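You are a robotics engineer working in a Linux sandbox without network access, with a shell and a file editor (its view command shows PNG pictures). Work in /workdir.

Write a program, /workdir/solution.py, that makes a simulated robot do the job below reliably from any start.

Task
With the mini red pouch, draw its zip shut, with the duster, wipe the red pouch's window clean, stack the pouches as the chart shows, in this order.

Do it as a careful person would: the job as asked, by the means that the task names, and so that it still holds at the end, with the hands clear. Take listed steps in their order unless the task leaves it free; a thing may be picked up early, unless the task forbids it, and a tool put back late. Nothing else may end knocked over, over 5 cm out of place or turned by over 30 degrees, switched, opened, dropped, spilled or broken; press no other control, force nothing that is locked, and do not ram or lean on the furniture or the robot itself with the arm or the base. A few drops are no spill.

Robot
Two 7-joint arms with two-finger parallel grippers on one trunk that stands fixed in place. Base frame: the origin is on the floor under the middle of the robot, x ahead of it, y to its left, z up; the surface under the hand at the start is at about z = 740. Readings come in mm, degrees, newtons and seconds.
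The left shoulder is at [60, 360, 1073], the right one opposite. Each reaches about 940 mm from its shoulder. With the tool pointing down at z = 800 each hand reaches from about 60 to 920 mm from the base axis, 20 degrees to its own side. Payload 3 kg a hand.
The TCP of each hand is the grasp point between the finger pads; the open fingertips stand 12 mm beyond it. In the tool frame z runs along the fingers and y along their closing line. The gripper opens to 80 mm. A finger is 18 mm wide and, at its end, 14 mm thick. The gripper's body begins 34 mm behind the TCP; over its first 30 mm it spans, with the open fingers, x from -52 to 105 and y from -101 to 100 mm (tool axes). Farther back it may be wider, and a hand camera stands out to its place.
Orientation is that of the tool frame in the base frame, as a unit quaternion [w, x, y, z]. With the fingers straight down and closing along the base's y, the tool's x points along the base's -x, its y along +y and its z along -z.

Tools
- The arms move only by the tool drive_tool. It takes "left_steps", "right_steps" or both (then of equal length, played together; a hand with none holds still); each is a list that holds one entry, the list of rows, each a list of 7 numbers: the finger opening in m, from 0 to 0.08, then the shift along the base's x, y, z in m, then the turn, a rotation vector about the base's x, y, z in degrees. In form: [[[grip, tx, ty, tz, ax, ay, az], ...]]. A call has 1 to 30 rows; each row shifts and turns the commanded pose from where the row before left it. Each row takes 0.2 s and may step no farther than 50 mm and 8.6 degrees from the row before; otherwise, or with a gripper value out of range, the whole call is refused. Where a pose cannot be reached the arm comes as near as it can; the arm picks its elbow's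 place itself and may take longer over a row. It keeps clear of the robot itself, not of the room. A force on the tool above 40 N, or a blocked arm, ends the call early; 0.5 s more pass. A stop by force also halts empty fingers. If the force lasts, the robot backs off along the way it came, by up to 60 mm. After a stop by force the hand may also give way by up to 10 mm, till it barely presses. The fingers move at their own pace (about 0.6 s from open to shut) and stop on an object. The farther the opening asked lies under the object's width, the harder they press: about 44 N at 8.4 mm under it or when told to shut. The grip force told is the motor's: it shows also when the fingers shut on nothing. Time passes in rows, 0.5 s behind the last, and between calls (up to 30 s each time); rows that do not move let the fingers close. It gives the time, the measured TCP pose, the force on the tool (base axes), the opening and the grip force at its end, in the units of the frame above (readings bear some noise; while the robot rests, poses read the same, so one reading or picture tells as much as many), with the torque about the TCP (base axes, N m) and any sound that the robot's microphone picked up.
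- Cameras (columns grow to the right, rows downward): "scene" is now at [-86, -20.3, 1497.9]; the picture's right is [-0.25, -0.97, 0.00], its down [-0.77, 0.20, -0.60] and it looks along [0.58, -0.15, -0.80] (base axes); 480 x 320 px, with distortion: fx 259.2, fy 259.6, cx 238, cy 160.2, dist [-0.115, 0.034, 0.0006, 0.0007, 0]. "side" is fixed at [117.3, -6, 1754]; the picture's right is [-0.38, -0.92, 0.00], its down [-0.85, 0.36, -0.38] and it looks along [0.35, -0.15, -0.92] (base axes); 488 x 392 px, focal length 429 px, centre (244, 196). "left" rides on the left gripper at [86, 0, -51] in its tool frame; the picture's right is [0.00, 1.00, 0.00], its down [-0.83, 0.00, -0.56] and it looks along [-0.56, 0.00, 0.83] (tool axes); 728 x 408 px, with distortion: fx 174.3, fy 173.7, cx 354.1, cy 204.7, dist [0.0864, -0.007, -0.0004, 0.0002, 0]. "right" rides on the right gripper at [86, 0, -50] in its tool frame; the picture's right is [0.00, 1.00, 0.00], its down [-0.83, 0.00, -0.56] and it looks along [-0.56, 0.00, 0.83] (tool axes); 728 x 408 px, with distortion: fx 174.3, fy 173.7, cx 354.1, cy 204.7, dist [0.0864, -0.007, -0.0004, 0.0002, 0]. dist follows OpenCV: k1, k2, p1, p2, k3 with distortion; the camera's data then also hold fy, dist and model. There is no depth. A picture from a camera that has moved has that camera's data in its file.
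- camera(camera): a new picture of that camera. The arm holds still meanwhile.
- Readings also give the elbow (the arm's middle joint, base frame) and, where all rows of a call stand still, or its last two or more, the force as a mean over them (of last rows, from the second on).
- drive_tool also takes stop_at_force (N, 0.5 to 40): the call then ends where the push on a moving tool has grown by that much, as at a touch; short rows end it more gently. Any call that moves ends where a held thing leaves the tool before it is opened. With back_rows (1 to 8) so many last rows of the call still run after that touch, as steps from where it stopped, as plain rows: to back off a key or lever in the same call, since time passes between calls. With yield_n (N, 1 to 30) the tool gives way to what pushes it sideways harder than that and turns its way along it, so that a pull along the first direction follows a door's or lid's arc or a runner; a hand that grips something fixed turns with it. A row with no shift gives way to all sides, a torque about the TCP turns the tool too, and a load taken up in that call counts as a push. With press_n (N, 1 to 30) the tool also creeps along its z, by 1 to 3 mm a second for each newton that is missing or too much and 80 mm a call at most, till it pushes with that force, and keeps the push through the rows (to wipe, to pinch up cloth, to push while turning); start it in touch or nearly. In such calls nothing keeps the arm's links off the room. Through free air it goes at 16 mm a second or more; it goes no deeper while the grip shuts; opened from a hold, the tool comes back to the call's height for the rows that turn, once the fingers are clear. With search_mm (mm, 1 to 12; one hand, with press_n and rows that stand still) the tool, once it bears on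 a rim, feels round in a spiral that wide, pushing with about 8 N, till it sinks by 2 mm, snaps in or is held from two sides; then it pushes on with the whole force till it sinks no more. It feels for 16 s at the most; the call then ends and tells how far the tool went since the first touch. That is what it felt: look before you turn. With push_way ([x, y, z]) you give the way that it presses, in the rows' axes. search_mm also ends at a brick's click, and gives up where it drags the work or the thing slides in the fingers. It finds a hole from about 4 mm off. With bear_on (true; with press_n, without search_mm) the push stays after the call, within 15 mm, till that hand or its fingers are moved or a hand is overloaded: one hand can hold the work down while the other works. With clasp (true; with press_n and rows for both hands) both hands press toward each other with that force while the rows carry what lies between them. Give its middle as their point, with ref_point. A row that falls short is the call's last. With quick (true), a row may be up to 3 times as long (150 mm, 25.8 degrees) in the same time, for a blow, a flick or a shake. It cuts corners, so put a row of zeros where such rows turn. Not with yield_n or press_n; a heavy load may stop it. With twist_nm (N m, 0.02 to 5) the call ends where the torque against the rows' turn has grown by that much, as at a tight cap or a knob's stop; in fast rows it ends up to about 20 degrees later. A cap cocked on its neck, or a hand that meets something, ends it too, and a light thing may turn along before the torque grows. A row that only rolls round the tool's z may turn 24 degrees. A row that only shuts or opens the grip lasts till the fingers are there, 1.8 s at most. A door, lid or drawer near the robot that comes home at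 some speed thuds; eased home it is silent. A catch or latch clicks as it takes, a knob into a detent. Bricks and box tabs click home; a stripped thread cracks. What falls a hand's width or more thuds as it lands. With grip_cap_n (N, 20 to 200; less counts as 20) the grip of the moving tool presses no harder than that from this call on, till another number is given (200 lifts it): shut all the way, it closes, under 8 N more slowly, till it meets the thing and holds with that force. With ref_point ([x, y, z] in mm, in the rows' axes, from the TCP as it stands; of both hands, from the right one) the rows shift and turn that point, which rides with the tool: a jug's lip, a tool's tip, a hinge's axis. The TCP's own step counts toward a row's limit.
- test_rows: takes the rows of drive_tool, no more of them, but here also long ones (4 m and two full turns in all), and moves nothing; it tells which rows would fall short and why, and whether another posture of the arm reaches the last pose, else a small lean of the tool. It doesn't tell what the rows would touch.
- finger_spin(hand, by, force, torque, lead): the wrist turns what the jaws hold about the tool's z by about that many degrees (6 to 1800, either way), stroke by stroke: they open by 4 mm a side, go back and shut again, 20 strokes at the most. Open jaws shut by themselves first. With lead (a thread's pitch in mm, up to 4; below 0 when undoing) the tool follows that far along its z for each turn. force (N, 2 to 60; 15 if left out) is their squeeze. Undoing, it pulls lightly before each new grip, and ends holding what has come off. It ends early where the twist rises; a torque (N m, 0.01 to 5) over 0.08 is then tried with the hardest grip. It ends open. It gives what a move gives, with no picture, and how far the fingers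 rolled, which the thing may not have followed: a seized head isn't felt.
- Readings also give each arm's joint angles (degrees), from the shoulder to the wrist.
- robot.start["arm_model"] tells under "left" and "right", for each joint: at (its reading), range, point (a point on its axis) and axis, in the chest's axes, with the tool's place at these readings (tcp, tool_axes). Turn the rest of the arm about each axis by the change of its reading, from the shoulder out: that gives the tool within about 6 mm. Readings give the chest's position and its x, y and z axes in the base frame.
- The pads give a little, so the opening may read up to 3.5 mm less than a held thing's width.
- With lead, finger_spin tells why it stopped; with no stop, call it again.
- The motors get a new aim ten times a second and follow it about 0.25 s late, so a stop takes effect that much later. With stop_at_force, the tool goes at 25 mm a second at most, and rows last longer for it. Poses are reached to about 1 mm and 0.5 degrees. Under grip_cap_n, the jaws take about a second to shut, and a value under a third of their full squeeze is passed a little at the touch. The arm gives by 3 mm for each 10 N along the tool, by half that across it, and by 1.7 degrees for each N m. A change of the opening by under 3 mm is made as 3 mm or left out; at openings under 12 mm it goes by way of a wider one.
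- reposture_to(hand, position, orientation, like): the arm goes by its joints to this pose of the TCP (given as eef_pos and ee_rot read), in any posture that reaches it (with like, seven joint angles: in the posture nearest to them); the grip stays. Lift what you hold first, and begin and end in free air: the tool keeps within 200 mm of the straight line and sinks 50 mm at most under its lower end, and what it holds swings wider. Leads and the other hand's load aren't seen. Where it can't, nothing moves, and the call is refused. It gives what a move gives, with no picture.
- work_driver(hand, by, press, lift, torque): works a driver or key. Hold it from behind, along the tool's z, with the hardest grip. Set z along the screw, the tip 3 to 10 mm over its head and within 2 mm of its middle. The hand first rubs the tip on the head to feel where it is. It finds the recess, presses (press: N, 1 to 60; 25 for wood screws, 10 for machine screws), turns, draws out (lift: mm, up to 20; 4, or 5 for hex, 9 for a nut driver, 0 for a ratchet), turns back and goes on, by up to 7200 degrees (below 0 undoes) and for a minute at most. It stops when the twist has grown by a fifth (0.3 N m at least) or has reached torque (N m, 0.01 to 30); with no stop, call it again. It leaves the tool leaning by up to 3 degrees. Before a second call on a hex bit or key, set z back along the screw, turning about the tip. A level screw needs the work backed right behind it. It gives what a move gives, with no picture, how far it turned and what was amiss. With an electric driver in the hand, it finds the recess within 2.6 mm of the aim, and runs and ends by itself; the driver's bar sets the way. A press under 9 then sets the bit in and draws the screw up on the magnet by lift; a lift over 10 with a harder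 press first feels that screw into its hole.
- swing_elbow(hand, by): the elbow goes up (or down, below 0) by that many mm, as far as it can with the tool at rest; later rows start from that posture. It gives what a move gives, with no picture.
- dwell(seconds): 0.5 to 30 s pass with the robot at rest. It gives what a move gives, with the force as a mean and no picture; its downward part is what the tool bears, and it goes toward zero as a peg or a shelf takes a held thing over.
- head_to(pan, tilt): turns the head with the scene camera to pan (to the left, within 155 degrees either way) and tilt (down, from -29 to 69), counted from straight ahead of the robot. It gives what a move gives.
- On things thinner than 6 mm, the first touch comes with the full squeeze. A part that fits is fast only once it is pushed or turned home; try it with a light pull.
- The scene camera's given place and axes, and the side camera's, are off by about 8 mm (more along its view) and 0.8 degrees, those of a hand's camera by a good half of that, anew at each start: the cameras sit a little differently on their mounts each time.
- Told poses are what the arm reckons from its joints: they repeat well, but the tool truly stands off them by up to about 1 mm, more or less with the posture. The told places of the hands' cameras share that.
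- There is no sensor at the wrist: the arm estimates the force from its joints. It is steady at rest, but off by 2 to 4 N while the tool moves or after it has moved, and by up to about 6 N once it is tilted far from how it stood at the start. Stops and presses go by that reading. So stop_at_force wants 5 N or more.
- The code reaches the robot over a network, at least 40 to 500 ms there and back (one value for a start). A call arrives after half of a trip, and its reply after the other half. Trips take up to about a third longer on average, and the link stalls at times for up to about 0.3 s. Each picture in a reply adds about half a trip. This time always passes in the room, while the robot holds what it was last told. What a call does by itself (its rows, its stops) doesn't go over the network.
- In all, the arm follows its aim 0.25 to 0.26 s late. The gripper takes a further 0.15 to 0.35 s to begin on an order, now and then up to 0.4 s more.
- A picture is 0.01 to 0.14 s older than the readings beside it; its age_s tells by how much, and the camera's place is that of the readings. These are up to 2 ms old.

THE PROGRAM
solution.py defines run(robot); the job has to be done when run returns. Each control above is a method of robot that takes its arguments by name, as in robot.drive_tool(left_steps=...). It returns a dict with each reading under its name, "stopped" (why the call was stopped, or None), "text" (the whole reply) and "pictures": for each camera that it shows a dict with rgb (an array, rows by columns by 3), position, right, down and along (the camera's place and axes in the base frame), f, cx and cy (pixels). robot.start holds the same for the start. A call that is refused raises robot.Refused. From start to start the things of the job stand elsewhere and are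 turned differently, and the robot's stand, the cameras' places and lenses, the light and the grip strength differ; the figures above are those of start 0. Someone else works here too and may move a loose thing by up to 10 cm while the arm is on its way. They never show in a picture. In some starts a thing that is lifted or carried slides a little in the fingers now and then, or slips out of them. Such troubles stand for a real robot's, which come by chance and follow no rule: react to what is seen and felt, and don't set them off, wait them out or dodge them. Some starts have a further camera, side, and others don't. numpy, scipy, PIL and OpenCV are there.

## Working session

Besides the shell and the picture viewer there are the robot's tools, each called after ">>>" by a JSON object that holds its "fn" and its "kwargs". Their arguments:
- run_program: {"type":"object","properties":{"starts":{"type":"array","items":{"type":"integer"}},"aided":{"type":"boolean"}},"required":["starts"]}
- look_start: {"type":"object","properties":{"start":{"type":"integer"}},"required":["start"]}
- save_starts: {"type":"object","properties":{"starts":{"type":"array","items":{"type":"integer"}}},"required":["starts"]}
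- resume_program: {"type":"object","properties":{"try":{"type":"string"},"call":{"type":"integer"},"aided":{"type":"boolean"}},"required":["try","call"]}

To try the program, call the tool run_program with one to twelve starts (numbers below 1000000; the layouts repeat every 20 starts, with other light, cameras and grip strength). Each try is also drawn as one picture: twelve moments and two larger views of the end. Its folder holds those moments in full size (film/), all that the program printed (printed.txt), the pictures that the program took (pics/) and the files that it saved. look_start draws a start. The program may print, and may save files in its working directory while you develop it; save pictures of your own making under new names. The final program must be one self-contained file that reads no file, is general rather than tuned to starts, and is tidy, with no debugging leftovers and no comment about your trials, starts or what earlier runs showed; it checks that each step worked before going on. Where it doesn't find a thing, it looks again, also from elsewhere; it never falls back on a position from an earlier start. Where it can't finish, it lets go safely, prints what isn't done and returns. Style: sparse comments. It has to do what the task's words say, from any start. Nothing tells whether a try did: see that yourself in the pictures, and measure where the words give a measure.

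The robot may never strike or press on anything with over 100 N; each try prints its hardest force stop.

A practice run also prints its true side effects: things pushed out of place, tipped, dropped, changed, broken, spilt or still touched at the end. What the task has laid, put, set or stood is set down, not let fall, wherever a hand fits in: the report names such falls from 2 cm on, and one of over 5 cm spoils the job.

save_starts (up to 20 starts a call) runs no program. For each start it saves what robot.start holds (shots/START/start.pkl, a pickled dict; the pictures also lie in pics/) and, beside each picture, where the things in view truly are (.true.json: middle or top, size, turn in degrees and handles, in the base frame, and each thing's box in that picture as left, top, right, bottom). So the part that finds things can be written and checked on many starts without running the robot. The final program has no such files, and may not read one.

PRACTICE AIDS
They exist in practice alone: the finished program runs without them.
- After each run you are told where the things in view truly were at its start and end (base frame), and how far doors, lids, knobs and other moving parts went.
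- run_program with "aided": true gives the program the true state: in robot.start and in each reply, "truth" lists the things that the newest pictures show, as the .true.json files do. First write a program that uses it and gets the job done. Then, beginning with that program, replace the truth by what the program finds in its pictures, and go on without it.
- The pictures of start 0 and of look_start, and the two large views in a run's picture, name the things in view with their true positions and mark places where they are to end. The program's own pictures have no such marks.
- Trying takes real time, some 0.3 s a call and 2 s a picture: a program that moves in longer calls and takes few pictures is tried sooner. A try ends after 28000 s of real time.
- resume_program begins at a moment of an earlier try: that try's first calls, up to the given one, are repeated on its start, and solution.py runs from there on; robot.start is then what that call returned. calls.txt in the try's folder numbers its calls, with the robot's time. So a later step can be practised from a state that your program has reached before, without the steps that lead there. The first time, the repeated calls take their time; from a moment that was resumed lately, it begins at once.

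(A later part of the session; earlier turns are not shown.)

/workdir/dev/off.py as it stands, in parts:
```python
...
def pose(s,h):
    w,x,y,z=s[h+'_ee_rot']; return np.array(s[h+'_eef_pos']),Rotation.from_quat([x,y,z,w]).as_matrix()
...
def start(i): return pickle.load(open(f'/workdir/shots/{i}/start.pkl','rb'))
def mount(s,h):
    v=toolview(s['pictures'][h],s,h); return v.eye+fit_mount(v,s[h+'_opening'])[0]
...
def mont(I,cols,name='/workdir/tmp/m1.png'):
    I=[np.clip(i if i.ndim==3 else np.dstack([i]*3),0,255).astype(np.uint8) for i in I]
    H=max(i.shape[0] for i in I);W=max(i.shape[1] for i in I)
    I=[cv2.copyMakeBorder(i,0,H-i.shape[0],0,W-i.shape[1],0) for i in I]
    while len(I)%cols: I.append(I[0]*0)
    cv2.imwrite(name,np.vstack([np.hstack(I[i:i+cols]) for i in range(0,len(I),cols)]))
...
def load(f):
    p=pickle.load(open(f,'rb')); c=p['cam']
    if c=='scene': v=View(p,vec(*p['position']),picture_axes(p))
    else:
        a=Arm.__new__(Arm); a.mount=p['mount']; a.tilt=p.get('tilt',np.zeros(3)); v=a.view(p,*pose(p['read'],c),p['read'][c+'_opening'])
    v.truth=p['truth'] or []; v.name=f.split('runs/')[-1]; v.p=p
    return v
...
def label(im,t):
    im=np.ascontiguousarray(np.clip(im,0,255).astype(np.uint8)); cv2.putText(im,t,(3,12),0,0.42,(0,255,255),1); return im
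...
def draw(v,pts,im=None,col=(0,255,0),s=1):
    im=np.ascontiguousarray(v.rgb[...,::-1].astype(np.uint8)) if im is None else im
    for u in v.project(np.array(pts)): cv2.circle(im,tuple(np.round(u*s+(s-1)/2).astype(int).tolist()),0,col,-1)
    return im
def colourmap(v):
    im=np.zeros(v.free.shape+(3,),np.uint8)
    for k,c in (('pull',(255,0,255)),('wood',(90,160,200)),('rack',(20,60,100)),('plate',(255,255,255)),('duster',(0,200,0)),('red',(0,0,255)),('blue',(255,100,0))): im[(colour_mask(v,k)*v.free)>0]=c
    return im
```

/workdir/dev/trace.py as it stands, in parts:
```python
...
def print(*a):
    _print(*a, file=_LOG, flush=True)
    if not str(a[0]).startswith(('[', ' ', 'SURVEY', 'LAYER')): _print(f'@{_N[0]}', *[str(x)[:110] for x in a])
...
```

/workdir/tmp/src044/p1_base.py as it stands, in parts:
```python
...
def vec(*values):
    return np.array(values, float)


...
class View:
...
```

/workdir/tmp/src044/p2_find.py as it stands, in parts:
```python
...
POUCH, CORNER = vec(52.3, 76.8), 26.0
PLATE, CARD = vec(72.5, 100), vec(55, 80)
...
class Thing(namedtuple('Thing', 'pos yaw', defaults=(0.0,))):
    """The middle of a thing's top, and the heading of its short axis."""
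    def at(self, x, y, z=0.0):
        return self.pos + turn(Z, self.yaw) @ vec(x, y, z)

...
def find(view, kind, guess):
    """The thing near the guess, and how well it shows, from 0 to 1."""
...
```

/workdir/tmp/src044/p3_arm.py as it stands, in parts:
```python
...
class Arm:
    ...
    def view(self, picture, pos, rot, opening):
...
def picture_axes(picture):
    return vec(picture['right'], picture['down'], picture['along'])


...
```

>>> {"fn": "run_program", "kwargs": {"starts": [61,62,63,64,65,66,67,68,69,70]}}

```text
start 61: the program ran to its end; ended at 630 s after 266 calls; force stops 0; side effects: none; picture: runs/044_start61/film.png
truly, at the start (base frame, mm): mini red pouch middle [417.0, -92.0, 768.0]; duster middle [420.0, -320.0, 751.0], its own corners [[469.0, -372.0, 750.0], [470.0, -267.0, 750.0], [371.0, -268.0, 750.0], [370.0, -372.0, 750.0]], 100% lying open; packing card middle [575.0, -344.0, 804.0], turned 0.0 degrees; packing card middle [575.0, -380.0, 804.0], turned 0.0 degrees; packing card middle [575.0, -416.0, 804.0], turned 0.0 degrees; packing card middle [575.0, -452.0, 804.0], turned 0.0 degrees; mini blue pouch middle [430.0, 178.0, 761.0]; mini blue pouch middle [595.0, 203.0, 761.0]; mini blue pouch middle [595.0, 16.0, 761.0]; white stacking plate middle [646.0, -189.0, 753.0], turned 94.0 degrees; pouch batch board middle [505.0, -90.0, 755.0], turned -90.0 degrees
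truly, at the end (base frame, mm): mini red pouch middle [643.0, -186.0, 853.0]; duster middle [425.0, -311.0, 756.0], its own corners [[458.0, -363.0, 766.0], [466.0, -262.0, 753.0], [396.0, -299.0, 752.0], [382.0, -353.0, 750.0]], 69% lying open; packing card middle [647.0, -187.0, 833.0], turned 94.0 degrees; packing card middle [648.0, -185.0, 782.0], turned 94.0 degrees; packing card middle [646.0, -188.0, 758.0], turned 94.0 degrees; packing card middle [646.0, -182.0, 807.0], turned 95.0 degrees; mini blue pouch middle [646.0, -187.0, 821.0]; mini blue pouch middle [647.0, -185.0, 795.0]; mini blue pouch middle [651.0, -188.0, 771.0]; white stacking plate middle [647.0, -189.0, 753.0], turned 94.0 degrees; door lever middle [772.0, 562.0, 1021.0], turned to -0.0 degrees (shut 0.0, open 40.0); door middle [772.0, 850.0, 999.0], turned to 0.0 degrees (shut 0.0, open 100.0)
truly, parts that move: door turns from 0 (shut) to 100 (open) degrees: 0 at the start, 0 to 0 on the way, 0 at the end; door lever turns from 0 (shut) to 40 (open) degrees: -0 at the start, -0 to -0 on the way, -0 at the end

start 62: the program ran to its end; ended at 667 s after 317 calls; force stops 0; side effects: none; picture: runs/044_start62/film.png
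truly, at the start (base frame, mm): mini red pouch middle [517.0, -142.0, 768.0]; duster middle [520.0, -370.0, 751.0], its own corners [[569.0, -422.0, 750.0], [570.0, -318.0, 750.0], [471.0, -318.0, 750.0], [470.0, -422.0, 750.0]], 100% lying open; packing card middle [675.0, -394.0, 804.0], turned 0.0 degrees; packing card middle [675.0, -430.0, 804.0], turned 0.0 degrees; packing card middle [675.0, -466.0, 804.0], turned 0.0 degrees; packing card middle [675.0, -502.0, 804.0], turned 0.0 degrees; mini blue pouch middle [530.0, 128.0, 761.0]; mini blue pouch middle [695.0, 153.0, 761.0]; mini blue pouch middle [695.0, -34.0, 761.0]; white stacking plate middle [690.0, -245.0, 753.0], turned -90.0 degrees; pouch batch board middle [605.0, -140.0, 755.0], turned -90.0 degrees
truly, at the end (base frame, mm): mini red pouch middle [699.0, -268.0, 854.0]; duster middle [515.0, -357.0, 758.0], its own corners [[558.0, -353.0, 754.0], [560.0, -323.0, 750.0], [476.0, -347.0, 750.0], [485.0, -387.0, 759.0]], 50% lying open; packing card middle [704.0, -264.0, 834.0], turned 88.0 degrees; packing card middle [707.0, -267.0, 783.0], turned 90.0 degrees; packing card middle [702.0, -269.0, 758.0], turned 90.0 degrees; packing card middle [702.0, -267.0, 808.0], turned 90.0 degrees; mini blue pouch middle [703.0, -266.0, 821.0]; mini blue pouch middle [706.0, -271.0, 796.0]; mini blue pouch middle [707.0, -271.0, 771.0]; white stacking plate middle [704.0, -272.0, 753.0], turned -90.0 degrees
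truly, parts that move: door lever turns from 0 (shut) to 40 (open) degrees: -0 at the start, -0 to -0 on the way, -0 at the end
wipe_window: the duster thing was not found

start 63: the program ran to its end; ended at 538 s after 248 calls; force stops 1, the hardest at 40 N; side effects: none; picture: runs/044_start63/film.png
truly, at the start (base frame, mm): mini red pouch middle [417.0, -192.0, 768.0]; duster middle [420.0, -420.0, 751.0], its own corners [[469.0, -472.0, 750.0], [470.0, -367.0, 750.0], [371.0, -368.0, 750.0], [370.0, -472.0, 750.0]], 100% lying open; packing card middle [575.0, -444.0, 804.0], turned 0.0 degrees; packing card middle [575.0, -480.0, 804.0], turned 0.0 degrees; packing card middle [575.0, -516.0, 804.0], turned 0.0 degrees; packing card middle [575.0, -552.0, 804.0], turned 0.0 degrees; mini blue pouch middle [430.0, 78.0, 761.0]; mini blue pouch middle [595.0, 103.0, 761.0]; mini blue pouch middle [595.0, -84.0, 761.0]; white stacking plate middle [602.0, -316.0, 753.0], turned -164.0 degrees; pouch batch board middle [505.0, -190.0, 755.0], turned -90.0 degrees
truly, at the end (base frame, mm): mini red pouch middle [602.0, -308.0, 854.0]; duster middle [427.0, -455.0, 759.0], its own corners [[461.0, -477.0, 753.0], [474.0, -455.0, 756.0], [419.0, -448.0, 750.0], [403.0, -464.0, 752.0]], 34% lying open; packing card middle [599.0, -311.0, 834.0], turned 16.0 degrees; packing card middle [603.0, -313.0, 808.0], turned 17.0 degrees; packing card middle [601.0, -313.0, 783.0], turned 17.0 degrees; packing card middle [601.0, -310.0, 758.0], turned 16.0 degrees; mini blue pouch middle [600.0, -312.0, 821.0]; mini blue pouch middle [599.0, -313.0, 796.0]; mini blue pouch middle [600.0, -316.0, 771.0]; white stacking plate middle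 [602.0, -316.0, 753.0], turned -164.0 degrees; door lever middle [772.0, 462.0, 1021.0], turned to -0.0 degrees (shut 0.0, open 40.0); door middle [772.0, 750.0, 999.0], turned to 0.0 degrees (shut 0.0, open 100.0)
truly, parts that move: door lever turns from 0 (shut) to 40 (open) degrees: -0 at the start, -0 to -0 on the way, -0 at the end; door turns from 0 (shut) to 100 (open) degrees: 0 at the start, 0 to 0 on the way, 0 at the end

start 64: the program ran to its end; ended at 572 s after 266 calls; force stops 0; side effects: none; picture: runs/044_start64/film.png
truly, at the start (base frame, mm): mini red pouch middle [567.0, -92.0, 768.0]; duster middle [570.0, -320.0, 751.0], its own corners [[619.0, -372.0, 750.0], [620.0, -267.0, 750.0], [521.0, -268.0, 750.0], [520.0, -372.0, 750.0]], 100% lying open; packing card middle [725.0, -343.0, 804.0], turned 0.0 degrees; packing card middle [725.0, -379.0, 804.0], turned 0.0 degrees; packing card middle [725.0, -415.0, 804.0], turned 0.0 degrees; packing card middle [725.0, -451.0, 804.0], turned 0.0 degrees; mini blue pouch middle [580.0, 178.0, 761.0]; mini blue pouch middle [745.0, 203.0, 761.0]; mini blue pouch middle [745.0, 16.0, 761.0]; white stacking plate middle [740.0, -195.0, 753.0], turned -90.0 degrees; pouch batch board middle [655.0, -90.0, 755.0], turned -90.0 degrees
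truly, at the end (base frame, mm): mini red pouch middle [577.0, -61.0, 767.0]; duster middle [570.0, -330.0, 756.0], its own corners [[615.0, -361.0, 751.0], [620.0, -319.0, 750.0], [534.0, -282.0, 755.0], [545.0, -315.0, 757.0]], 56% lying open; packing card middle [725.0, -345.0, 804.0], turned 0.0 degrees; packing card middle [725.0, -381.0, 804.0], turned 0.0 degrees; packing card middle [725.0, -417.0, 804.0], turned 0.0 degrees; packing card middle [725.0, -191.0, 758.0], turned 83.0 degrees; mini blue pouch middle [580.0, 178.0, 761.0]; mini blue pouch middle [745.0, 204.0, 761.0]; mini blue pouch middle [742.0, -194.0, 771.0]; white stacking plate middle [740.0, -195.0, 753.0], turned -90.0 degrees
truly, parts that move: door lever turns from 0 (shut) to 40 (open) degrees: -0 at the start, -0 to -0 on the way, -0 at the end
wipe_window: the red thing was not found
add_layer: the blue thing was not found
add_layer: the blue thing was not found
add_layer: the blue thing was not found
add_layer: the blue thing was not found
Not done: stacking the pouches

start 65: the program ran to its end; ended at 686 s after 269 calls; force stops 0; side effects: none; picture: runs/044_start65/film.png
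truly, at the start (base frame, mm): mini red pouch middle [467.0, -42.0, 768.0]; duster middle [470.0, -270.0, 751.0], its own corners [[519.0, -322.0, 750.0], [520.0, -218.0, 750.0], [421.0, -218.0, 750.0], [420.0, -322.0, 750.0]], 100% lying open; packing card middle [625.0, -294.0, 804.0], turned 0.0 degrees; packing card middle [625.0, -330.0, 804.0], turned 0.0 degrees; packing card middle [625.0, -366.0, 804.0], turned 0.0 degrees; packing card middle [625.0, -402.0, 804.0], turned 0.0 degrees; mini blue pouch middle [480.0, 228.0, 761.0]; mini blue pouch middle [645.0, 253.0, 761.0]; mini blue pouch middle [645.0, 66.0, 761.0]; white stacking plate middle [640.0, -145.0, 753.0], turned -90.0 degrees; pouch batch board middle [555.0, -40.0, 755.0], turned -90.0 degrees
truly, at the end (base frame, mm): mini red pouch middle [635.0, -141.0, 854.0]; duster middle [473.0, -256.0, 757.0], its own corners [[501.0, -305.0, 750.0], [524.0, -221.0, 754.0], [468.0, -233.0, 752.0], [410.0, -268.0, 750.0]], 60% lying open; packing card middle [639.0, -142.0, 834.0], turned 88.0 degrees; packing card middle [645.0, -140.0, 808.0], turned 89.0 degrees; packing card middle [647.0, -143.0, 783.0], turned 89.0 degrees; packing card middle [628.0, -140.0, 758.0], turned 84.0 degrees; mini blue pouch middle [639.0, -143.0, 821.0]; mini blue pouch middle [644.0, -145.0, 796.0]; mini blue pouch middle [653.0, -151.0, 770.0]; white stacking plate middle [641.0, -145.0, 753.0], turned -90.0 degrees; door lever middle [822.0, 611.0, 1021.0], turned to -0.0 degrees (shut 0.0, open 40.0)
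truly, parts that move: door lever turns from 0 (shut) to 40 (open) degrees: -0 at the start, -0 to -0 on the way, -0 at the end

start 66: the program ran to its end; ended at 649 s after 273 calls; force stops 0; side effects: none; picture: runs/044_start66/film.png
truly, at the start (base frame, mm): mini red pouch middle [467.0, -42.0, 768.0]; duster middle [470.0, -270.0, 751.0], its own corners [[519.0, -322.0, 750.0], [520.0, -217.0, 750.0], [421.0, -218.0, 750.0], [420.0, -322.0, 750.0]], 100% lying open; packing card middle [625.0, -293.0, 804.0], turned 0.0 degrees; packing card middle [625.0, -329.0, 804.0], turned 0.0 degrees; packing card middle [625.0, -365.0, 804.0], turned 0.0 degrees; packing card middle [625.0, -401.0, 804.0], turned 0.0 degrees; mini blue pouch middle [480.0, 228.0, 761.0]; mini blue pouch middle [645.0, 253.0, 761.0]; mini blue pouch middle [645.0, 66.0, 761.0]; white stacking plate middle [668.0, -141.0, 753.0], turned -102.0 degrees; pouch batch board middle [555.0, -40.0, 755.0], turned -90.0 degrees
truly, at the end (base frame, mm): mini red pouch middle [665.0, -133.0, 855.0]; duster middle [477.0, -267.0, 757.0], its own corners [[505.0, -283.0, 750.0], [492.0, -225.0, 750.0], [472.0, -236.0, 757.0], [458.0, -272.0, 753.0]], 55% lying open; packing card middle [673.0, -130.0, 834.0], turned 76.0 degrees; packing card middle [674.0, -134.0, 784.0], turned 79.0 degrees; packing card middle [671.0, -138.0, 758.0], turned 79.0 degrees; packing card middle [671.0, -132.0, 809.0], turned 78.0 degrees; mini blue pouch middle [671.0, -137.0, 822.0]; mini blue pouch middle [668.0, -138.0, 796.0]; mini blue pouch middle [673.0, -143.0, 772.0]; white stacking plate middle [668.0, -141.0, 753.0], turned -102.0 degrees; door lever middle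 [822.0, 612.0, 1021.0], turned to -0.0 degrees (shut 0.0, open 40.0)
truly, parts that move: door lever turns from 0 (shut) to 40 (open) degrees: -0 at the start, -0 to -0 on the way, -0 at the end

start 67: the program ran to its end; ended at 565 s after 312 calls; force stops 0; side effects: none; picture: runs/044_start67/film.png
truly, at the start (base frame, mm): mini red pouch middle [467.0, -142.0, 768.0]; duster middle [470.0, -370.0, 751.0], its own corners [[519.0, -422.0, 750.0], [520.0, -317.0, 750.0], [421.0, -318.0, 750.0], [420.0, -422.0, 750.0]], 100% lying open; packing card middle [625.0, -393.0, 804.0], turned 0.0 degrees; packing card middle [625.0, -429.0, 804.0], turned 0.0 degrees; packing card middle [625.0, -465.0, 804.0], turned 0.0 degrees; packing card middle [625.0, -501.0, 804.0], turned 0.0 degrees; mini blue pouch middle [480.0, 128.0, 761.0]; mini blue pouch middle [645.0, 153.0, 761.0]; mini blue pouch middle [645.0, -34.0, 761.0]; white stacking plate middle [628.0, -239.0, 753.0], turned -80.0 degrees; pouch batch board middle [555.0, -140.0, 755.0], turned -90.0 degrees
truly, at the end (base frame, mm): mini red pouch middle [477.0, -95.0, 767.0]; duster middle [476.0, -379.0, 757.0], its own corners [[525.0, -407.0, 751.0], [518.0, -353.0, 750.0], [456.0, -345.0, 753.0], [465.0, -394.0, 752.0]], 58% lying open; packing card middle [611.0, -240.0, 834.0], turned 99.0 degrees; packing card middle [630.0, -237.0, 783.0], turned 100.0 degrees; packing card middle [612.0, -238.0, 758.0], turned 94.0 degrees; packing card middle [629.0, -237.0, 809.0], turned 100.0 degrees; mini blue pouch middle [617.0, -242.0, 822.0]; mini blue pouch middle [628.0, -241.0, 796.0]; mini blue pouch middle [638.0, -237.0, 771.0]; white stacking plate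 middle [631.0, -242.0, 753.0], turned -80.0 degrees; door lever middle [822.0, 512.0, 1021.0], turned to -0.0 degrees (shut 0.0, open 40.0)
truly, parts that move: door lever turns from 0 (shut) to 40 (open) degrees: -0 at the start, -0 to -0 on the way, -0 at the end
add_layer: the card thing was not found
add_layer: the card thing was not found
add_layer: the card thing was not found
add_layer: the card thing was not found
Not done: stacking the pouches

start 68: the program ran to its end; ended at 549 s after 254 calls; force stops 0; side effects: none; picture: runs/044_start68/film.png
truly, at the start (base frame, mm): mini red pouch middle [367.0, -92.0, 768.0]; duster middle [370.0, -320.0, 751.0], its own corners [[419.0, -372.0, 750.0], [420.0, -267.0, 750.0], [321.0, -268.0, 750.0], [320.0, -372.0, 750.0]], 100% lying open; packing card middle [525.0, -344.0, 804.0], turned 0.0 degrees; packing card middle [525.0, -380.0, 804.0], turned 0.0 degrees; packing card middle [525.0, -416.0, 804.0], turned 0.0 degrees; packing card middle [525.0, -452.0, 804.0], turned 0.0 degrees; mini blue pouch middle [380.0, 178.0, 761.0]; mini blue pouch middle [545.0, 203.0, 761.0]; mini blue pouch middle [545.0, 16.0, 761.0]; white stacking plate middle [556.0, -199.0, 753.0], turned 45.0 degrees; pouch batch board middle [455.0, -90.0, 755.0], turned -90.0 degrees
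truly, at the end (base frame, mm): mini red pouch middle [554.0, -193.0, 854.0]; duster middle [372.0, -312.0, 756.0], its own corners [[413.0, -361.0, 750.0], [414.0, -272.0, 750.0], [360.0, -269.0, 763.0], [345.0, -331.0, 750.0]], 69% lying open; packing card middle [556.0, -195.0, 834.0], turned 44.0 degrees; packing card middle [563.0, -196.0, 808.0], turned 43.0 degrees; packing card middle [556.0, -197.0, 758.0], turned 45.0 degrees; packing card middle [559.0, -202.0, 783.0], turned 45.0 degrees; mini blue pouch middle [556.0, -194.0, 821.0]; mini blue pouch middle [556.0, -200.0, 796.0]; mini blue pouch middle [556.0, -199.0, 771.0]; white stacking plate middle [556.0, -199.0, 753.0], turned 45.0 degrees; door lever middle [722.0, 562.0, 1021.0], turned to -0.0 degrees (shut 0.0, open 40.0); door middle [722.0, 850.0, 999.0], turned to 0.0 degrees (shut 0.0, open 100.0)
truly, parts that move: door lever turns from 0 (shut) to 40 (open) degrees: -0 at the start, -0 to -0 on the way, -0 at the end; door turns from 0 (shut) to 100 (open) degrees: 0 at the start, 0 to 0 on the way, 0 at the end

start 69: the program ran to its end; ended at 645 s after 272 calls; force stops 0; side effects: none; picture: runs/044_start69/film.png
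truly, at the start (base frame, mm): mini red pouch middle [567.0, -42.0, 768.0]; duster middle [570.0, -270.0, 751.0], its own corners [[619.0, -322.0, 750.0], [620.0, -217.0, 750.0], [521.0, -218.0, 750.0], [520.0, -322.0, 750.0]], 100% lying open; packing card middle [725.0, -293.0, 804.0], turned 0.0 degrees; packing card middle [725.0, -329.0, 804.0], turned 0.0 degrees; packing card middle [725.0, -365.0, 804.0], turned 0.0 degrees; packing card middle [725.0, -401.0, 804.0], turned 0.0 degrees; mini blue pouch middle [580.0, 228.0, 761.0]; mini blue pouch middle [745.0, 253.0, 761.0]; mini blue pouch middle [745.0, 66.0, 761.0]; white stacking plate middle [740.0, -145.0, 753.0], turned -90.0 degrees; pouch batch board middle [655.0, -40.0, 755.0], turned -90.0 degrees
truly, at the end (base frame, mm): mini red pouch middle [737.0, -142.0, 854.0]; duster middle [571.0, -280.0, 755.0], its own corners [[610.0, -330.0, 750.0], [616.0, -239.0, 751.0], [518.0, -246.0, 750.0], [546.0, -276.0, 750.0]], 71% lying open; packing card middle [740.0, -143.0, 834.0], turned 91.0 degrees; packing card middle [743.0, -144.0, 808.0], turned 90.0 degrees; packing card middle [745.0, -144.0, 783.0], turned 89.0 degrees; packing card middle [727.0, -139.0, 758.0], turned 85.0 degrees; mini blue pouch middle [740.0, -146.0, 821.0]; mini blue pouch middle [743.0, -147.0, 796.0]; mini blue pouch middle [753.0, -153.0, 770.0]; white stacking plate middle [740.0, -145.0, 753.0], turned -90.0 degrees
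truly, parts that move: door lever turns from 0 (shut) to 40 (open) degrees: -0 at the start, -0 to -0 on the way, -0 at the end

start 70: the program ran to its end; ended at 633 s after 268 calls; force stops 0; side effects: none; picture: runs/044_start70/film.png
truly, at the start (base frame, mm): mini red pouch middle [517.0, -92.0, 768.0]; duster middle [520.0, -320.0, 751.0], its own corners [[569.0, -372.0, 750.0], [570.0, -267.0, 750.0], [471.0, -268.0, 750.0], [470.0, -372.0, 750.0]], 100% lying open; packing card middle [675.0, -343.0, 804.0], turned 0.0 degrees; packing card middle [675.0, -379.0, 804.0], turned 0.0 degrees; packing card middle [675.0, -415.0, 804.0], turned 0.0 degrees; packing card middle [675.0, -451.0, 804.0], turned 0.0 degrees; mini blue pouch middle [530.0, 178.0, 761.0]; mini blue pouch middle [695.0, 203.0, 761.0]; mini blue pouch middle [695.0, 16.0, 761.0]; white stacking plate middle [690.0, -195.0, 753.0], turned -90.0 degrees; pouch batch board middle [605.0, -90.0, 755.0], turned -90.0 degrees
truly, at the end (base frame, mm): mini red pouch middle [687.0, -195.0, 854.0]; duster middle [521.0, -321.0, 756.0], its own corners [[569.0, -348.0, 751.0], [569.0, -309.0, 750.0], [476.0, -284.0, 750.0], [504.0, -313.0, 750.0]], 54% lying open; packing card middle [690.0, -196.0, 834.0], turned 90.0 degrees; packing card middle [692.0, -191.0, 783.0], turned 90.0 degrees; packing card middle [683.0, -192.0, 758.0], turned 91.0 degrees; packing card middle [690.0, -194.0, 808.0], turned 90.0 degrees; mini blue pouch middle [689.0, -195.0, 821.0]; mini blue pouch middle [686.0, -195.0, 796.0]; mini blue pouch middle [692.0, -194.0, 771.0]; white stacking plate middle [691.0, -195.0, 753.0], turned -90.0 degrees
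truly, parts that move: door lever turns from 0 (shut) to 40 (open) degrees: -0 at the start, -0 to -0 on the way, -0 at the end
```

>>> {"fn": "save_starts", "kwargs": {"starts": [61,62,63,64,65,66,67,68,69,70]}}

```text
shots/61: start.pkl, pics/000_scene.true.json, pics/000_right.true.json, pics/000_left.true.json, pics/000_side.true.json
shots/62: start.pkl, pics/000_scene.true.json, pics/000_right.true.json, pics/000_left.true.json, pics/000_side.true.json
shots/63: start.pkl, pics/000_scene.true.json, pics/000_right.true.json, pics/000_left.true.json, pics/000_side.true.json
shots/64: start.pkl, pics/000_scene.true.json, pics/000_right.true.json, pics/000_left.true.json, pics/000_side.true.json
shots/65: start.pkl, pics/000_scene.true.json, pics/000_right.true.json, pics/000_left.true.json, pics/000_side.true.json
shots/66: start.pkl, pics/000_scene.true.json, pics/000_right.true.json, pics/000_left.true.json, pics/000_side.true.json
shots/67: start.pkl, pics/000_scene.true.json, pics/000_right.true.json, pics/000_left.true.json, pics/000_side.true.json
shots/68: start.pkl, pics/000_scene.true.json, pics/000_right.true.json, pics/000_left.true.json, pics/000_side.true.json
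shots/69: start.pkl, pics/000_scene.true.json, pics/000_right.true.json, pics/000_left.true.json, pics/000_side.true.json
shots/70: start.pkl, pics/000_scene.true.json, pics/000_right.true.json, pics/000_left.true.json, pics/000_side.true.json
```

```bash
cd /workdir && cat > dev/pl.py <<'EOF'
import sys,glob,json
for s in sys.argv[2:]:
    print(s,' '.join(f"{int(f.split('/')[-1][:3])}{f.split('_')[-1][0]}({','.join(str(round(v)) for v in json.load(open(f))['position'])})" for f in sorted(glob.glob(f'/workdir/runs/{sys.argv[1]}_start{s}/pics/*.json')) if int(f.split('/')[-1][:3])>55))
EOF
python dev/pl.py 044 64 | cut -c1-900;  python dev/pl.py 044 62 | cut -c1-400;  python dev/pl.py 044 67 | cut -c450-1000
```

```text
64 61r(552,-134,939) 65r(661,-154,802) 68r(665,-133,802) 73r(506,-314,906) 82l(567,-33,961) 100l(570,-31,960) 102l(570,-31,1071) 104l(571,-22,961) 114l(572,-13,961) 116l(572,-13,1071) 119l(570,-13,961) 121l(571,117,1051) 123l(571,117,1051) 125l(460,-13,1051) 139s(-77,-6,1507) 142r(541,-318,906) 149l(571,-14,961) 151l(572,-14,1071) 153l(570,-13,961) 170l(571,-14,961) 181r(540,-303,906) 185r(712,-193,971) 187r(634,-304,1033) 194r(740,-247,1026) 205r(711,-191,953) 215r(710,-191,953) 218r(724,-39,927) 229r(711,-191,938) 232r(642,72,928) 237l(739,262,949) 239l(739,262,1060) 241l(739,393,1039) 243l(740,132,1039) 245l(629,262,1040) 249s(-77,-6,1507) 252r(641,74,927) 256l(741,261,950) 258l(740,261,1059) 260l(741,390,1040) 262l(741,130,1040) 265l(631,261,1040) 269s(-77,-6,1507) 272r(641,73,927) 276l(741,261,949) 278l(742,261,1059) 280l(741,391,1039) 282l(741,131,1039) 284l(630,261,1039) 289s(-77,
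62 60r(499,-196,958) 64r(632,-213,814) 66r(636,-192,814) 71r(449,-360,925) 80l(527,-80,959) 98l(526,-79,960) 107l(529,-70,959) 124l(527,-68,959) 136r(480,-371,925) 139r(480,-371,1035) 142r(482,-353,925) 145r(482,-223,1015) 148r(481,-355,926) 152r(481,-484,1015) 155r(481,-352,925) 158r(371,-352,1015) 163s(-81,-18,1504) 166r(448,-345,925) 180r(482,-354,926) 184r(481,-354,1035) 187r(476,-353,925) 190
031) 235r(588,-236,1029) 243r(588,-236,1029) 245r(474,82,951) 255r(589,-235,1014) 257r(549,-358,1056) 259r(548,-307,1056) 265r(636,-295,1031) 272r(588,-236,1056) 274r(588,-236,1166) 276r(572,-236,1056) 278r(572,-106,1146) 280r(572,-237,1056) 282r(571,-367,1146) 284r(573,-242,1056) 286r(463,-241,1146) 292r(588,-237,1056) 294r(588,-236,1055) 296r(589,-236,1166) 298r(572,-236,1056) 300r(572,-107,1145) 302r(572,-237,1056) 304r(573,-366,1145) 306r(574,-241,1056) 308r(463,-241,1146) 314r(588,-236,1055) 316r(588,-237,1055) 318r(588,-236,1165) 320r(573,
```

```bash
cd /workdir && cat > dev/cv.py <<'EOF'
# views of a clean run's pictures (needs shots/START)
exec(open('/workdir/dev/off.py').read())
_M={}
def cview(run,s,n,opening=80):
    f=glob.glob(f'/workdir/runs/{run}_start{s}/pics/{n:03d}_*.png')[0]; h=f.split('_')[-1][:-4]
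    p=json.load(open(f[:-3]+'json')); p['rgb']=cv2.imread(f)[...,::-1]
    if h=='scene': return View(p,vec(*p['position']),picture_axes(p))
    if (s,h) not in _M:
        st=start(s); p0=st['pictures'][h]; t0,R0=pose(st,h); _M[s,h]=picture_axes(p0)@R0,(p0['position']-t0)@R0,mount(st,h)
    A,e,m=_M[s,h]; arm=Arm.__new__(Arm); arm.mount=m; arm.tilt=np.zeros(3)
    R=Rotation.from_matrix(picture_axes(p).T@A).as_matrix(); v=arm.view(p,vec(*p['position'])-R@e,R,opening); v.R=R; v.cam=h; return v
def outline(t,half): return [t.at(x*half[0],y*half[1]) for a in np.linspace(-1,1,40) for x,y in ((a,1),(a,-1),(1,a),(-1,a))]
EOF
cat > /tmp/c.py <<'EOF'
exec(open('/workdir/dev/cv.py').read())
I=[];J=[]
for s,n,k,g in ((64,237,'blue',(745,204,773.5,0)),(64,114,'red',(577,-61,785,0)),(67,276,'card',(611,-240,838,9)),(62,142,'duster',(515,-357,752,0))):
    v=cview('044',s,n); t,q=find(v,k,Thing(vec(*g[:3]),g[3])); print(s,n,k,t,round(q,2))
    I.append(label(draw(v,outline(t,CARD if k=='card' else POUCH))[0:270,190:520],f'{s} {k} {q:.2f}')); J.append(colourmap(v)[0:270,190:520])
mont(I+J,4)
EOF
python /tmp/c.py
```

```text
64 237 blue Thing(pos=array([748.  , 204.75, 773.5 ]), yaw=np.float64(-1.0)) 0.36
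64 114 red Thing(pos=array([577. , -69.5, 785. ]), yaw=np.float64(-6.5)) 0.51
67 276 card Thing(pos=array([ 608.88, -237.88,  838.  ]), yaw=np.float64(8.75)) 0.56
62 142 duster Thing(pos=array([ 519.36, -353.1 ,  752.  ]), yaw=0.0) 0.48
```

View /workdir/tmp/m1.png

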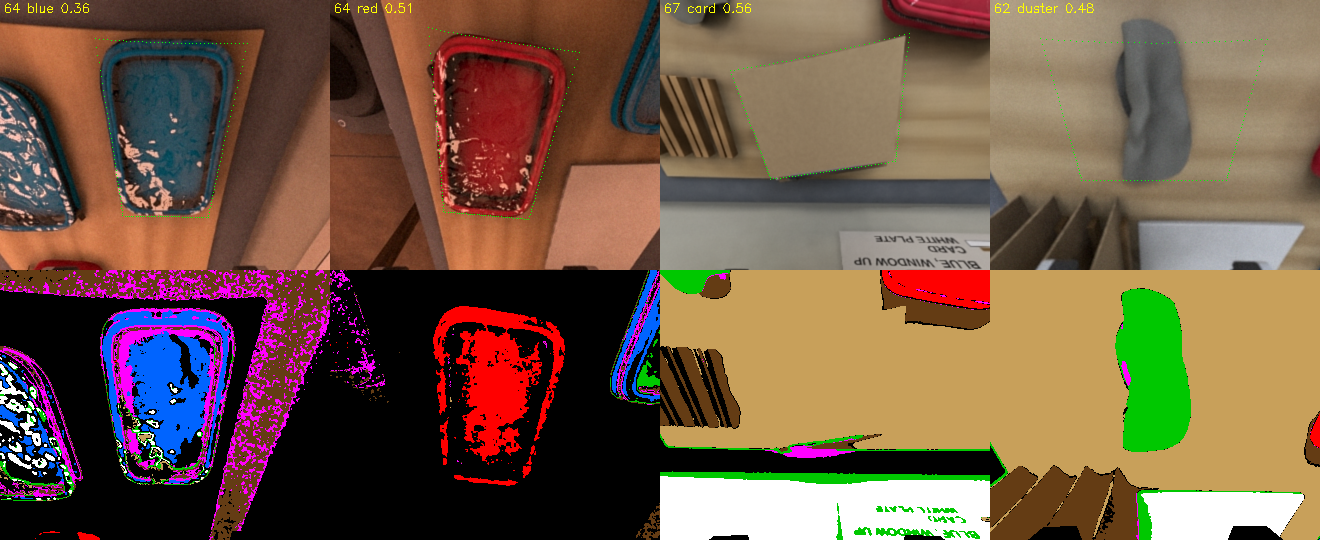

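>>> {"fn": "save_starts", "kwargs": {"starts": [1000,1001,1002,1003,1004,1005,1006,1007,1008,1009,1010,1011,1012,1013,1014,1015,1016,1017,1018,1019]}}

```text
shots/1000: start.pkl, pics/000_scene.true.json, pics/000_right.true.json, pics/000_left.true.json, pics/000_side.true.json
shots/1001: start.pkl, pics/000_scene.true.json, pics/000_right.true.json, pics/000_left.true.json, pics/000_side.true.json
shots/1002: start.pkl, pics/000_scene.true.json, pics/000_right.true.json, pics/000_left.true.json, pics/000_side.true.json
shots/1003: start.pkl, pics/000_scene.true.json, pics/000_right.true.json, pics/000_left.true.json, pics/000_side.true.json
shots/1004: start.pkl, pics/000_scene.true.json, pics/000_right.true.json, pics/000_left.true.json, pics/000_side.true.json
shots/1005: start.pkl, pics/000_scene.true.json, pics/000_right.true.json, pics/000_left.true.json, pics/000_side.true.json
shots/1006: start.pkl, pics/000_scene.true.json, pics/000_right.true.json, pics/000_left.true.json, pics/000_side.true.json
shots/1007: start.pkl, pics/000_scene.true.json, pics/000_right.true.json, pics/000_left.true.json, pics/000_side.true.json
shots/1008: start.pkl, pics/000_scene.true.json, pics/000_right.true.json, pics/000_left.true.json, pics/000_side.true.json
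shots/1009: start.pkl, pics/000_scene.true.json, pics/000_right.true.json, pics/000_left.true.json, pics/000_side.true.json
shots/1010: start.pkl, pics/000_scene.true.json, pics/000_right.true.json, pics/000_left.true.json, pics/000_side.true.json
shots/1011: start.pkl, pics/000_scene.true.json, pics/000_right.true.json, pics/000_left.true.json, pics/000_side.true.json
shots/1012: start.pkl, pics/000_scene.true.json, pics/000_right.true.json, pics/000_left.true.json, pics/000_side.true.json
shots/1013: start.pkl, pics/000_scene.true.json, pics/000_right.true.json, pics/000_left.true.json, pics/000_side.true.json
shots/1014: start.pkl, pics/000_scene.true.json, pics/000_right.true.json, pics/000_left.true.json, pics/000_side.true.json
shots/1015: start.pkl, pics/000_scene.true.json, pics/000_right.true.json, pics/000_left.true.json, pics/000_side.true.json
shots/1016: start.pkl, pics/000_scene.true.json, pics/000_right.true.json, pics/000_left.true.json, pics/000_side.true.json
shots/1017: start.pkl, pics/000_scene.true.json, pics/000_right.true.json, pics/000_left.true.json, pics/000_side.true.json
shots/1018: start.pkl, pics/000_scene.true.json, pics/000_right.true.json, pics/000_left.true.json, pics/000_side.true.json
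shots/1019: start.pkl, pics/000_scene.true.json, pics/000_right.true.json, pics/000_left.true.json, pics/000_side.true.json
```

>>> {"fn": "save_starts", "kwargs": {"starts": [1020,1021,1022,1023,1024,1025,1026,1027,1028,1029,1030,1031,1032,1033,1034,1035,1036,1037,1038,1039]}}

```text
shots/1020: start.pkl, pics/000_scene.true.json, pics/000_right.true.json, pics/000_left.true.json, pics/000_side.true.json
shots/1021: start.pkl, pics/000_scene.true.json, pics/000_right.true.json, pics/000_left.true.json, pics/000_side.true.json
shots/1022: start.pkl, pics/000_scene.true.json, pics/000_right.true.json, pics/000_left.true.json, pics/000_side.true.json
shots/1023: start.pkl, pics/000_scene.true.json, pics/000_right.true.json, pics/000_left.true.json, pics/000_side.true.json
shots/1024: start.pkl, pics/000_scene.true.json, pics/000_right.true.json, pics/000_left.true.json, pics/000_side.true.json
shots/1025: start.pkl, pics/000_scene.true.json, pics/000_right.true.json, pics/000_left.true.json, pics/000_side.true.json
shots/1026: start.pkl, pics/000_scene.true.json, pics/000_right.true.json, pics/000_left.true.json, pics/000_side.true.json
shots/1027: start.pkl, pics/000_scene.true.json, pics/000_right.true.json, pics/000_left.true.json, pics/000_side.true.json
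shots/1028: start.pkl, pics/000_scene.true.json, pics/000_right.true.json, pics/000_left.true.json, pics/000_side.true.json
shots/1029: start.pkl, pics/000_scene.true.json, pics/000_right.true.json, pics/000_left.true.json, pics/000_side.true.json
shots/1030: start.pkl, pics/000_scene.true.json, pics/000_right.true.json, pics/000_left.true.json, pics/000_side.true.json
shots/1031: start.pkl, pics/000_scene.true.json, pics/000_right.true.json, pics/000_left.true.json, pics/000_side.true.json
shots/1032: start.pkl, pics/000_scene.true.json, pics/000_right.true.json, pics/000_left.true.json, pics/000_side.true.json
shots/1033: start.pkl, pics/000_scene.true.json, pics/000_right.true.json, pics/000_left.true.json, pics/000_side.true.json
shots/1034: start.pkl, pics/000_scene.true.json, pics/000_right.true.json, pics/000_left.true.json, pics/000_side.true.json
shots/1035: start.pkl, pics/000_scene.true.json, pics/000_right.true.json, pics/000_left.true.json, pics/000_side.true.json
shots/1036: start.pkl, pics/000_scene.true.json, pics/000_right.true.json, pics/000_left.true.json, pics/000_side.true.json
shots/1037: start.pkl, pics/000_scene.true.json, pics/000_right.true.json, pics/000_left.true.json, pics/000_side.true.json
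shots/1038: start.pkl, pics/000_scene.true.json, pics/000_right.true.json, pics/000_left.true.json, pics/000_side.true.json
shots/1039: start.pkl, pics/000_scene.true.json, pics/000_right.true.json, pics/000_left.true.json, pics/000_side.true.json
```

```bash
cd /workdir && ls shots | wc -l; cat > /tmp/c.py <<'EOF'
exec(open('/workdir/dev/cv.py').read())
I=[]
for s,n in ((64,0),(64,4),(64,9),(64,82),(64,237),(64,241)):
    f=glob.glob(f'/workdir/runs/044_start{s}/pics/{n:03d}_left.png')[0]; I.append(label(cv2.resize(cv2.imread(f),None,fx=.55,fy=.55),f'{s} {n}'))
for c in ('right','scene','side'): I.append(label(cv2.resize(cv2.imread(f'/workdir/runs/044_start64/pics/000_{c}.png'),(400,224)),c))
mont(I,3)
EOF
python /tmp/c.py
```

```text
100
```

View /workdir/tmp/m1.png

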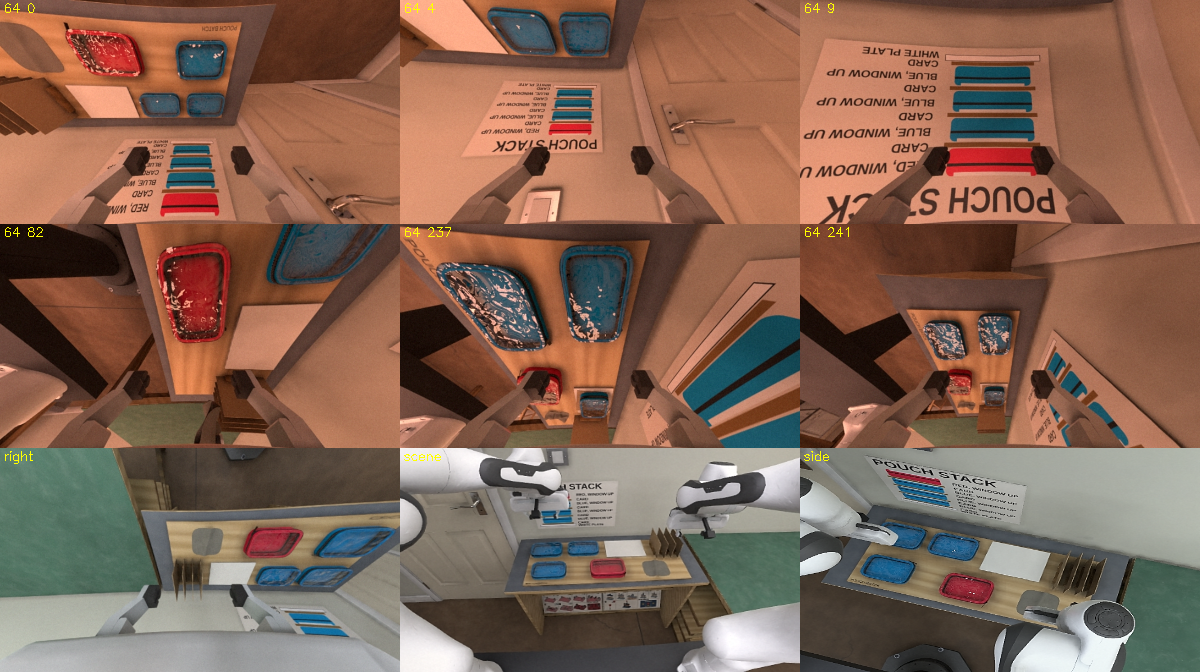

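```bash
cd /workdir && wc -l src/*.py && cat build.sh && cat src/p1_base.py
```

```text
  122 src/p1_base.py
  280 src/p2_find.py
  199 src/p3_arm.py
  531 src/p4_job.py
   16 src/p5_run.py
 1148 total
#!/bin/bash
# build.sh [main]: with a main file a traced build, else the clean one
cd /workdir
if [ -n "$1" ]; then cat src/p1_base.py src/p2_find.py src/p3_arm.py dev/trace.py src/p4_job.py $1 > solution.py
else cat src/p1_base.py src/p2_find.py src/p3_arm.py src/p4_job.py src/p5_run.py | grep -v "# DEV" > solution.py; fi
python -c "import ast;ast.parse(open('/workdir/solution.py').read())"
"""Zip the red pouch shut, wipe its window, and stack cards and pouches on the plate."""
import itertools
from collections import namedtuple

import cv2
import numpy as np
from scipy import ndimage
from scipy.spatial.transform import Rotation

X, Y, Z = np.eye(3)
DOWN = np.diag([-1.0, 1.0, -1.0])
TIP = 12.0


# ---------------------------------------------------------------- geometry

def vec(*values):
    return np.array(values, float)


def norm(v):
    return float(np.linalg.norm(v))


def turn(axis, degrees):
    return Rotation.from_rotvec(np.radians(degrees) * axis).as_matrix()


def rotvec(rot):
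    return Rotation.from_matrix(rot).as_rotvec(degrees=True)


def heading(degrees):
    a = np.radians(degrees)
    return np.stack([np.cos(a), np.sin(a), np.zeros_like(a)], -1)


def wrap(angle, about=0.0, period=180.0):
    return about + (angle - about + period / 2) % period - period / 2


def at_height(point, z):
    return vec(point[0], point[1], z)


def tool(yaw, pitch=0.0, roll=0.0):
    """Fingers down; pitch leans the hand to its camera's side, roll along its closing line."""
    return turn(Z, yaw) @ turn(Y, -pitch) @ turn(X, -roll) @ DOWN


def search(score, start, spans, steps, rounds=4):
    """Coarse-to-fine grid search; score takes one candidate per row."""
    best, steps = np.array(start, float), np.array(steps, float)
    counts = np.ceil(np.array(spans) / steps).astype(int)
    for _ in range(rounds):
        grid = best + np.array(list(itertools.product(*(range(-n, n + 1) for n in counts)))) * steps
        values = np.concatenate([score(grid[i:i + 1000]) for i in range(0, len(grid), 1000)])
        best, steps, counts = grid[values.argmax()], steps / 2, np.minimum(2 * counts, 2)
    return best, float(values.max())


# ---------------------------------------------------------------- pictures

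class View:
    def __init__(self, picture, eye, axes):
        self.rgb = np.asarray(picture['rgb'], np.float32)
        self.log = np.log(cv2.GaussianBlur(self.rgb, (0, 0), 0.7) + 8)
        self.eye, self.axes = eye, axes
        self.focal = vec(picture['f'], picture.get('fy', picture['f']))
        self.centre = vec(picture['cx'], picture['cy'])
        self.dist = picture.get('dist', [0.0] * 5)
        self.free = np.ones(self.rgb.shape[:2], np.float32)

    def project(self, points):
        local = (points - self.eye) @ self.axes.T
        depth = np.maximum(local[..., 2], 1e-3)
        x, y = local[..., 0] / depth, local[..., 1] / depth
        k1, k2, p1, p2, k3 = self.dist
        x, y = np.clip(x, -9, 9), np.clip(y, -9, 9)
        r = np.minimum(x * x + y * y, 7)
        u = x * k + 2 * p1 * x * y + p2 * (r + 2 * x * x)
        v = y * k + 2 * p2 * x * y + p1 * (r + 2 * y * y)
        return np.stack([u, v], -1) * self.focal + self.centre

    @staticmethod
    def sample(image, pixels):
        return cv2.remap(image, pixels.astype(np.float32), None, cv2.INTER_LINEAR)

    def across(self, image, points, way, gap):
        """The image on both sides of a line through the points, and where both sides show."""
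        pixels = self.project(points)
        along = self.project(points + way) - pixels
        side = along[..., ::-1] * (gap, -gap) / (np.linalg.norm(along, axis=-1, keepdims=True) + 1e-9)
        seen = self.sample(self.free, pixels + side) * self.sample(self.free, pixels - side) > 0.99
        return self.sample(image, pixels + side), self.sample(image, pixels - side), seen


def polyline(corners, spacing):
    points, ways = [], []
    for a, b in zip(corners, corners[1:]):
        n = max(2, round(norm(b - a) / spacing))
        points += [a + (b - a) * (i + 0.5) / n for i in range(n)]
        ways += [(b - a) / norm(b - a)] * n
    return np.array(points), np.array(ways)


PAD = [(8.7, 0, 12), (8.7, 9.5, 12), (9.5, 9.5, -3), (-9.5, 9.5, -3), (-9.5, 0, -3), (-9.0, 0, 9)]


def fit_mount(view, opening):
    """How far the camera sits off its told place, from the outline of the black pads (tool axes)."""
    pad = np.array(PAD) + Y * opening / 2
    points, ways = map(np.vstack, zip(polyline(pad, 2), polyline(pad[::-1] * (1, -1, 1), 2)))
    grey = view.log.max(axis=2)

    def score(shifts, gap):
        outside, inside, seen = view.across(grey, points - shifts[:, None], ways, gap)
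        return (np.tanh(outside - inside) * seen).mean(axis=1)

    shift, quality = search(lambda s: score(s, 3.0), (0, 0, 0), (12, 12, 12), (2, 1.5, 1.5), 2)
    return search(lambda s: score(s, 0.7), shift, (2, 2, 2), (0.5, 0.5, 0.5), 3)[0], quality
```

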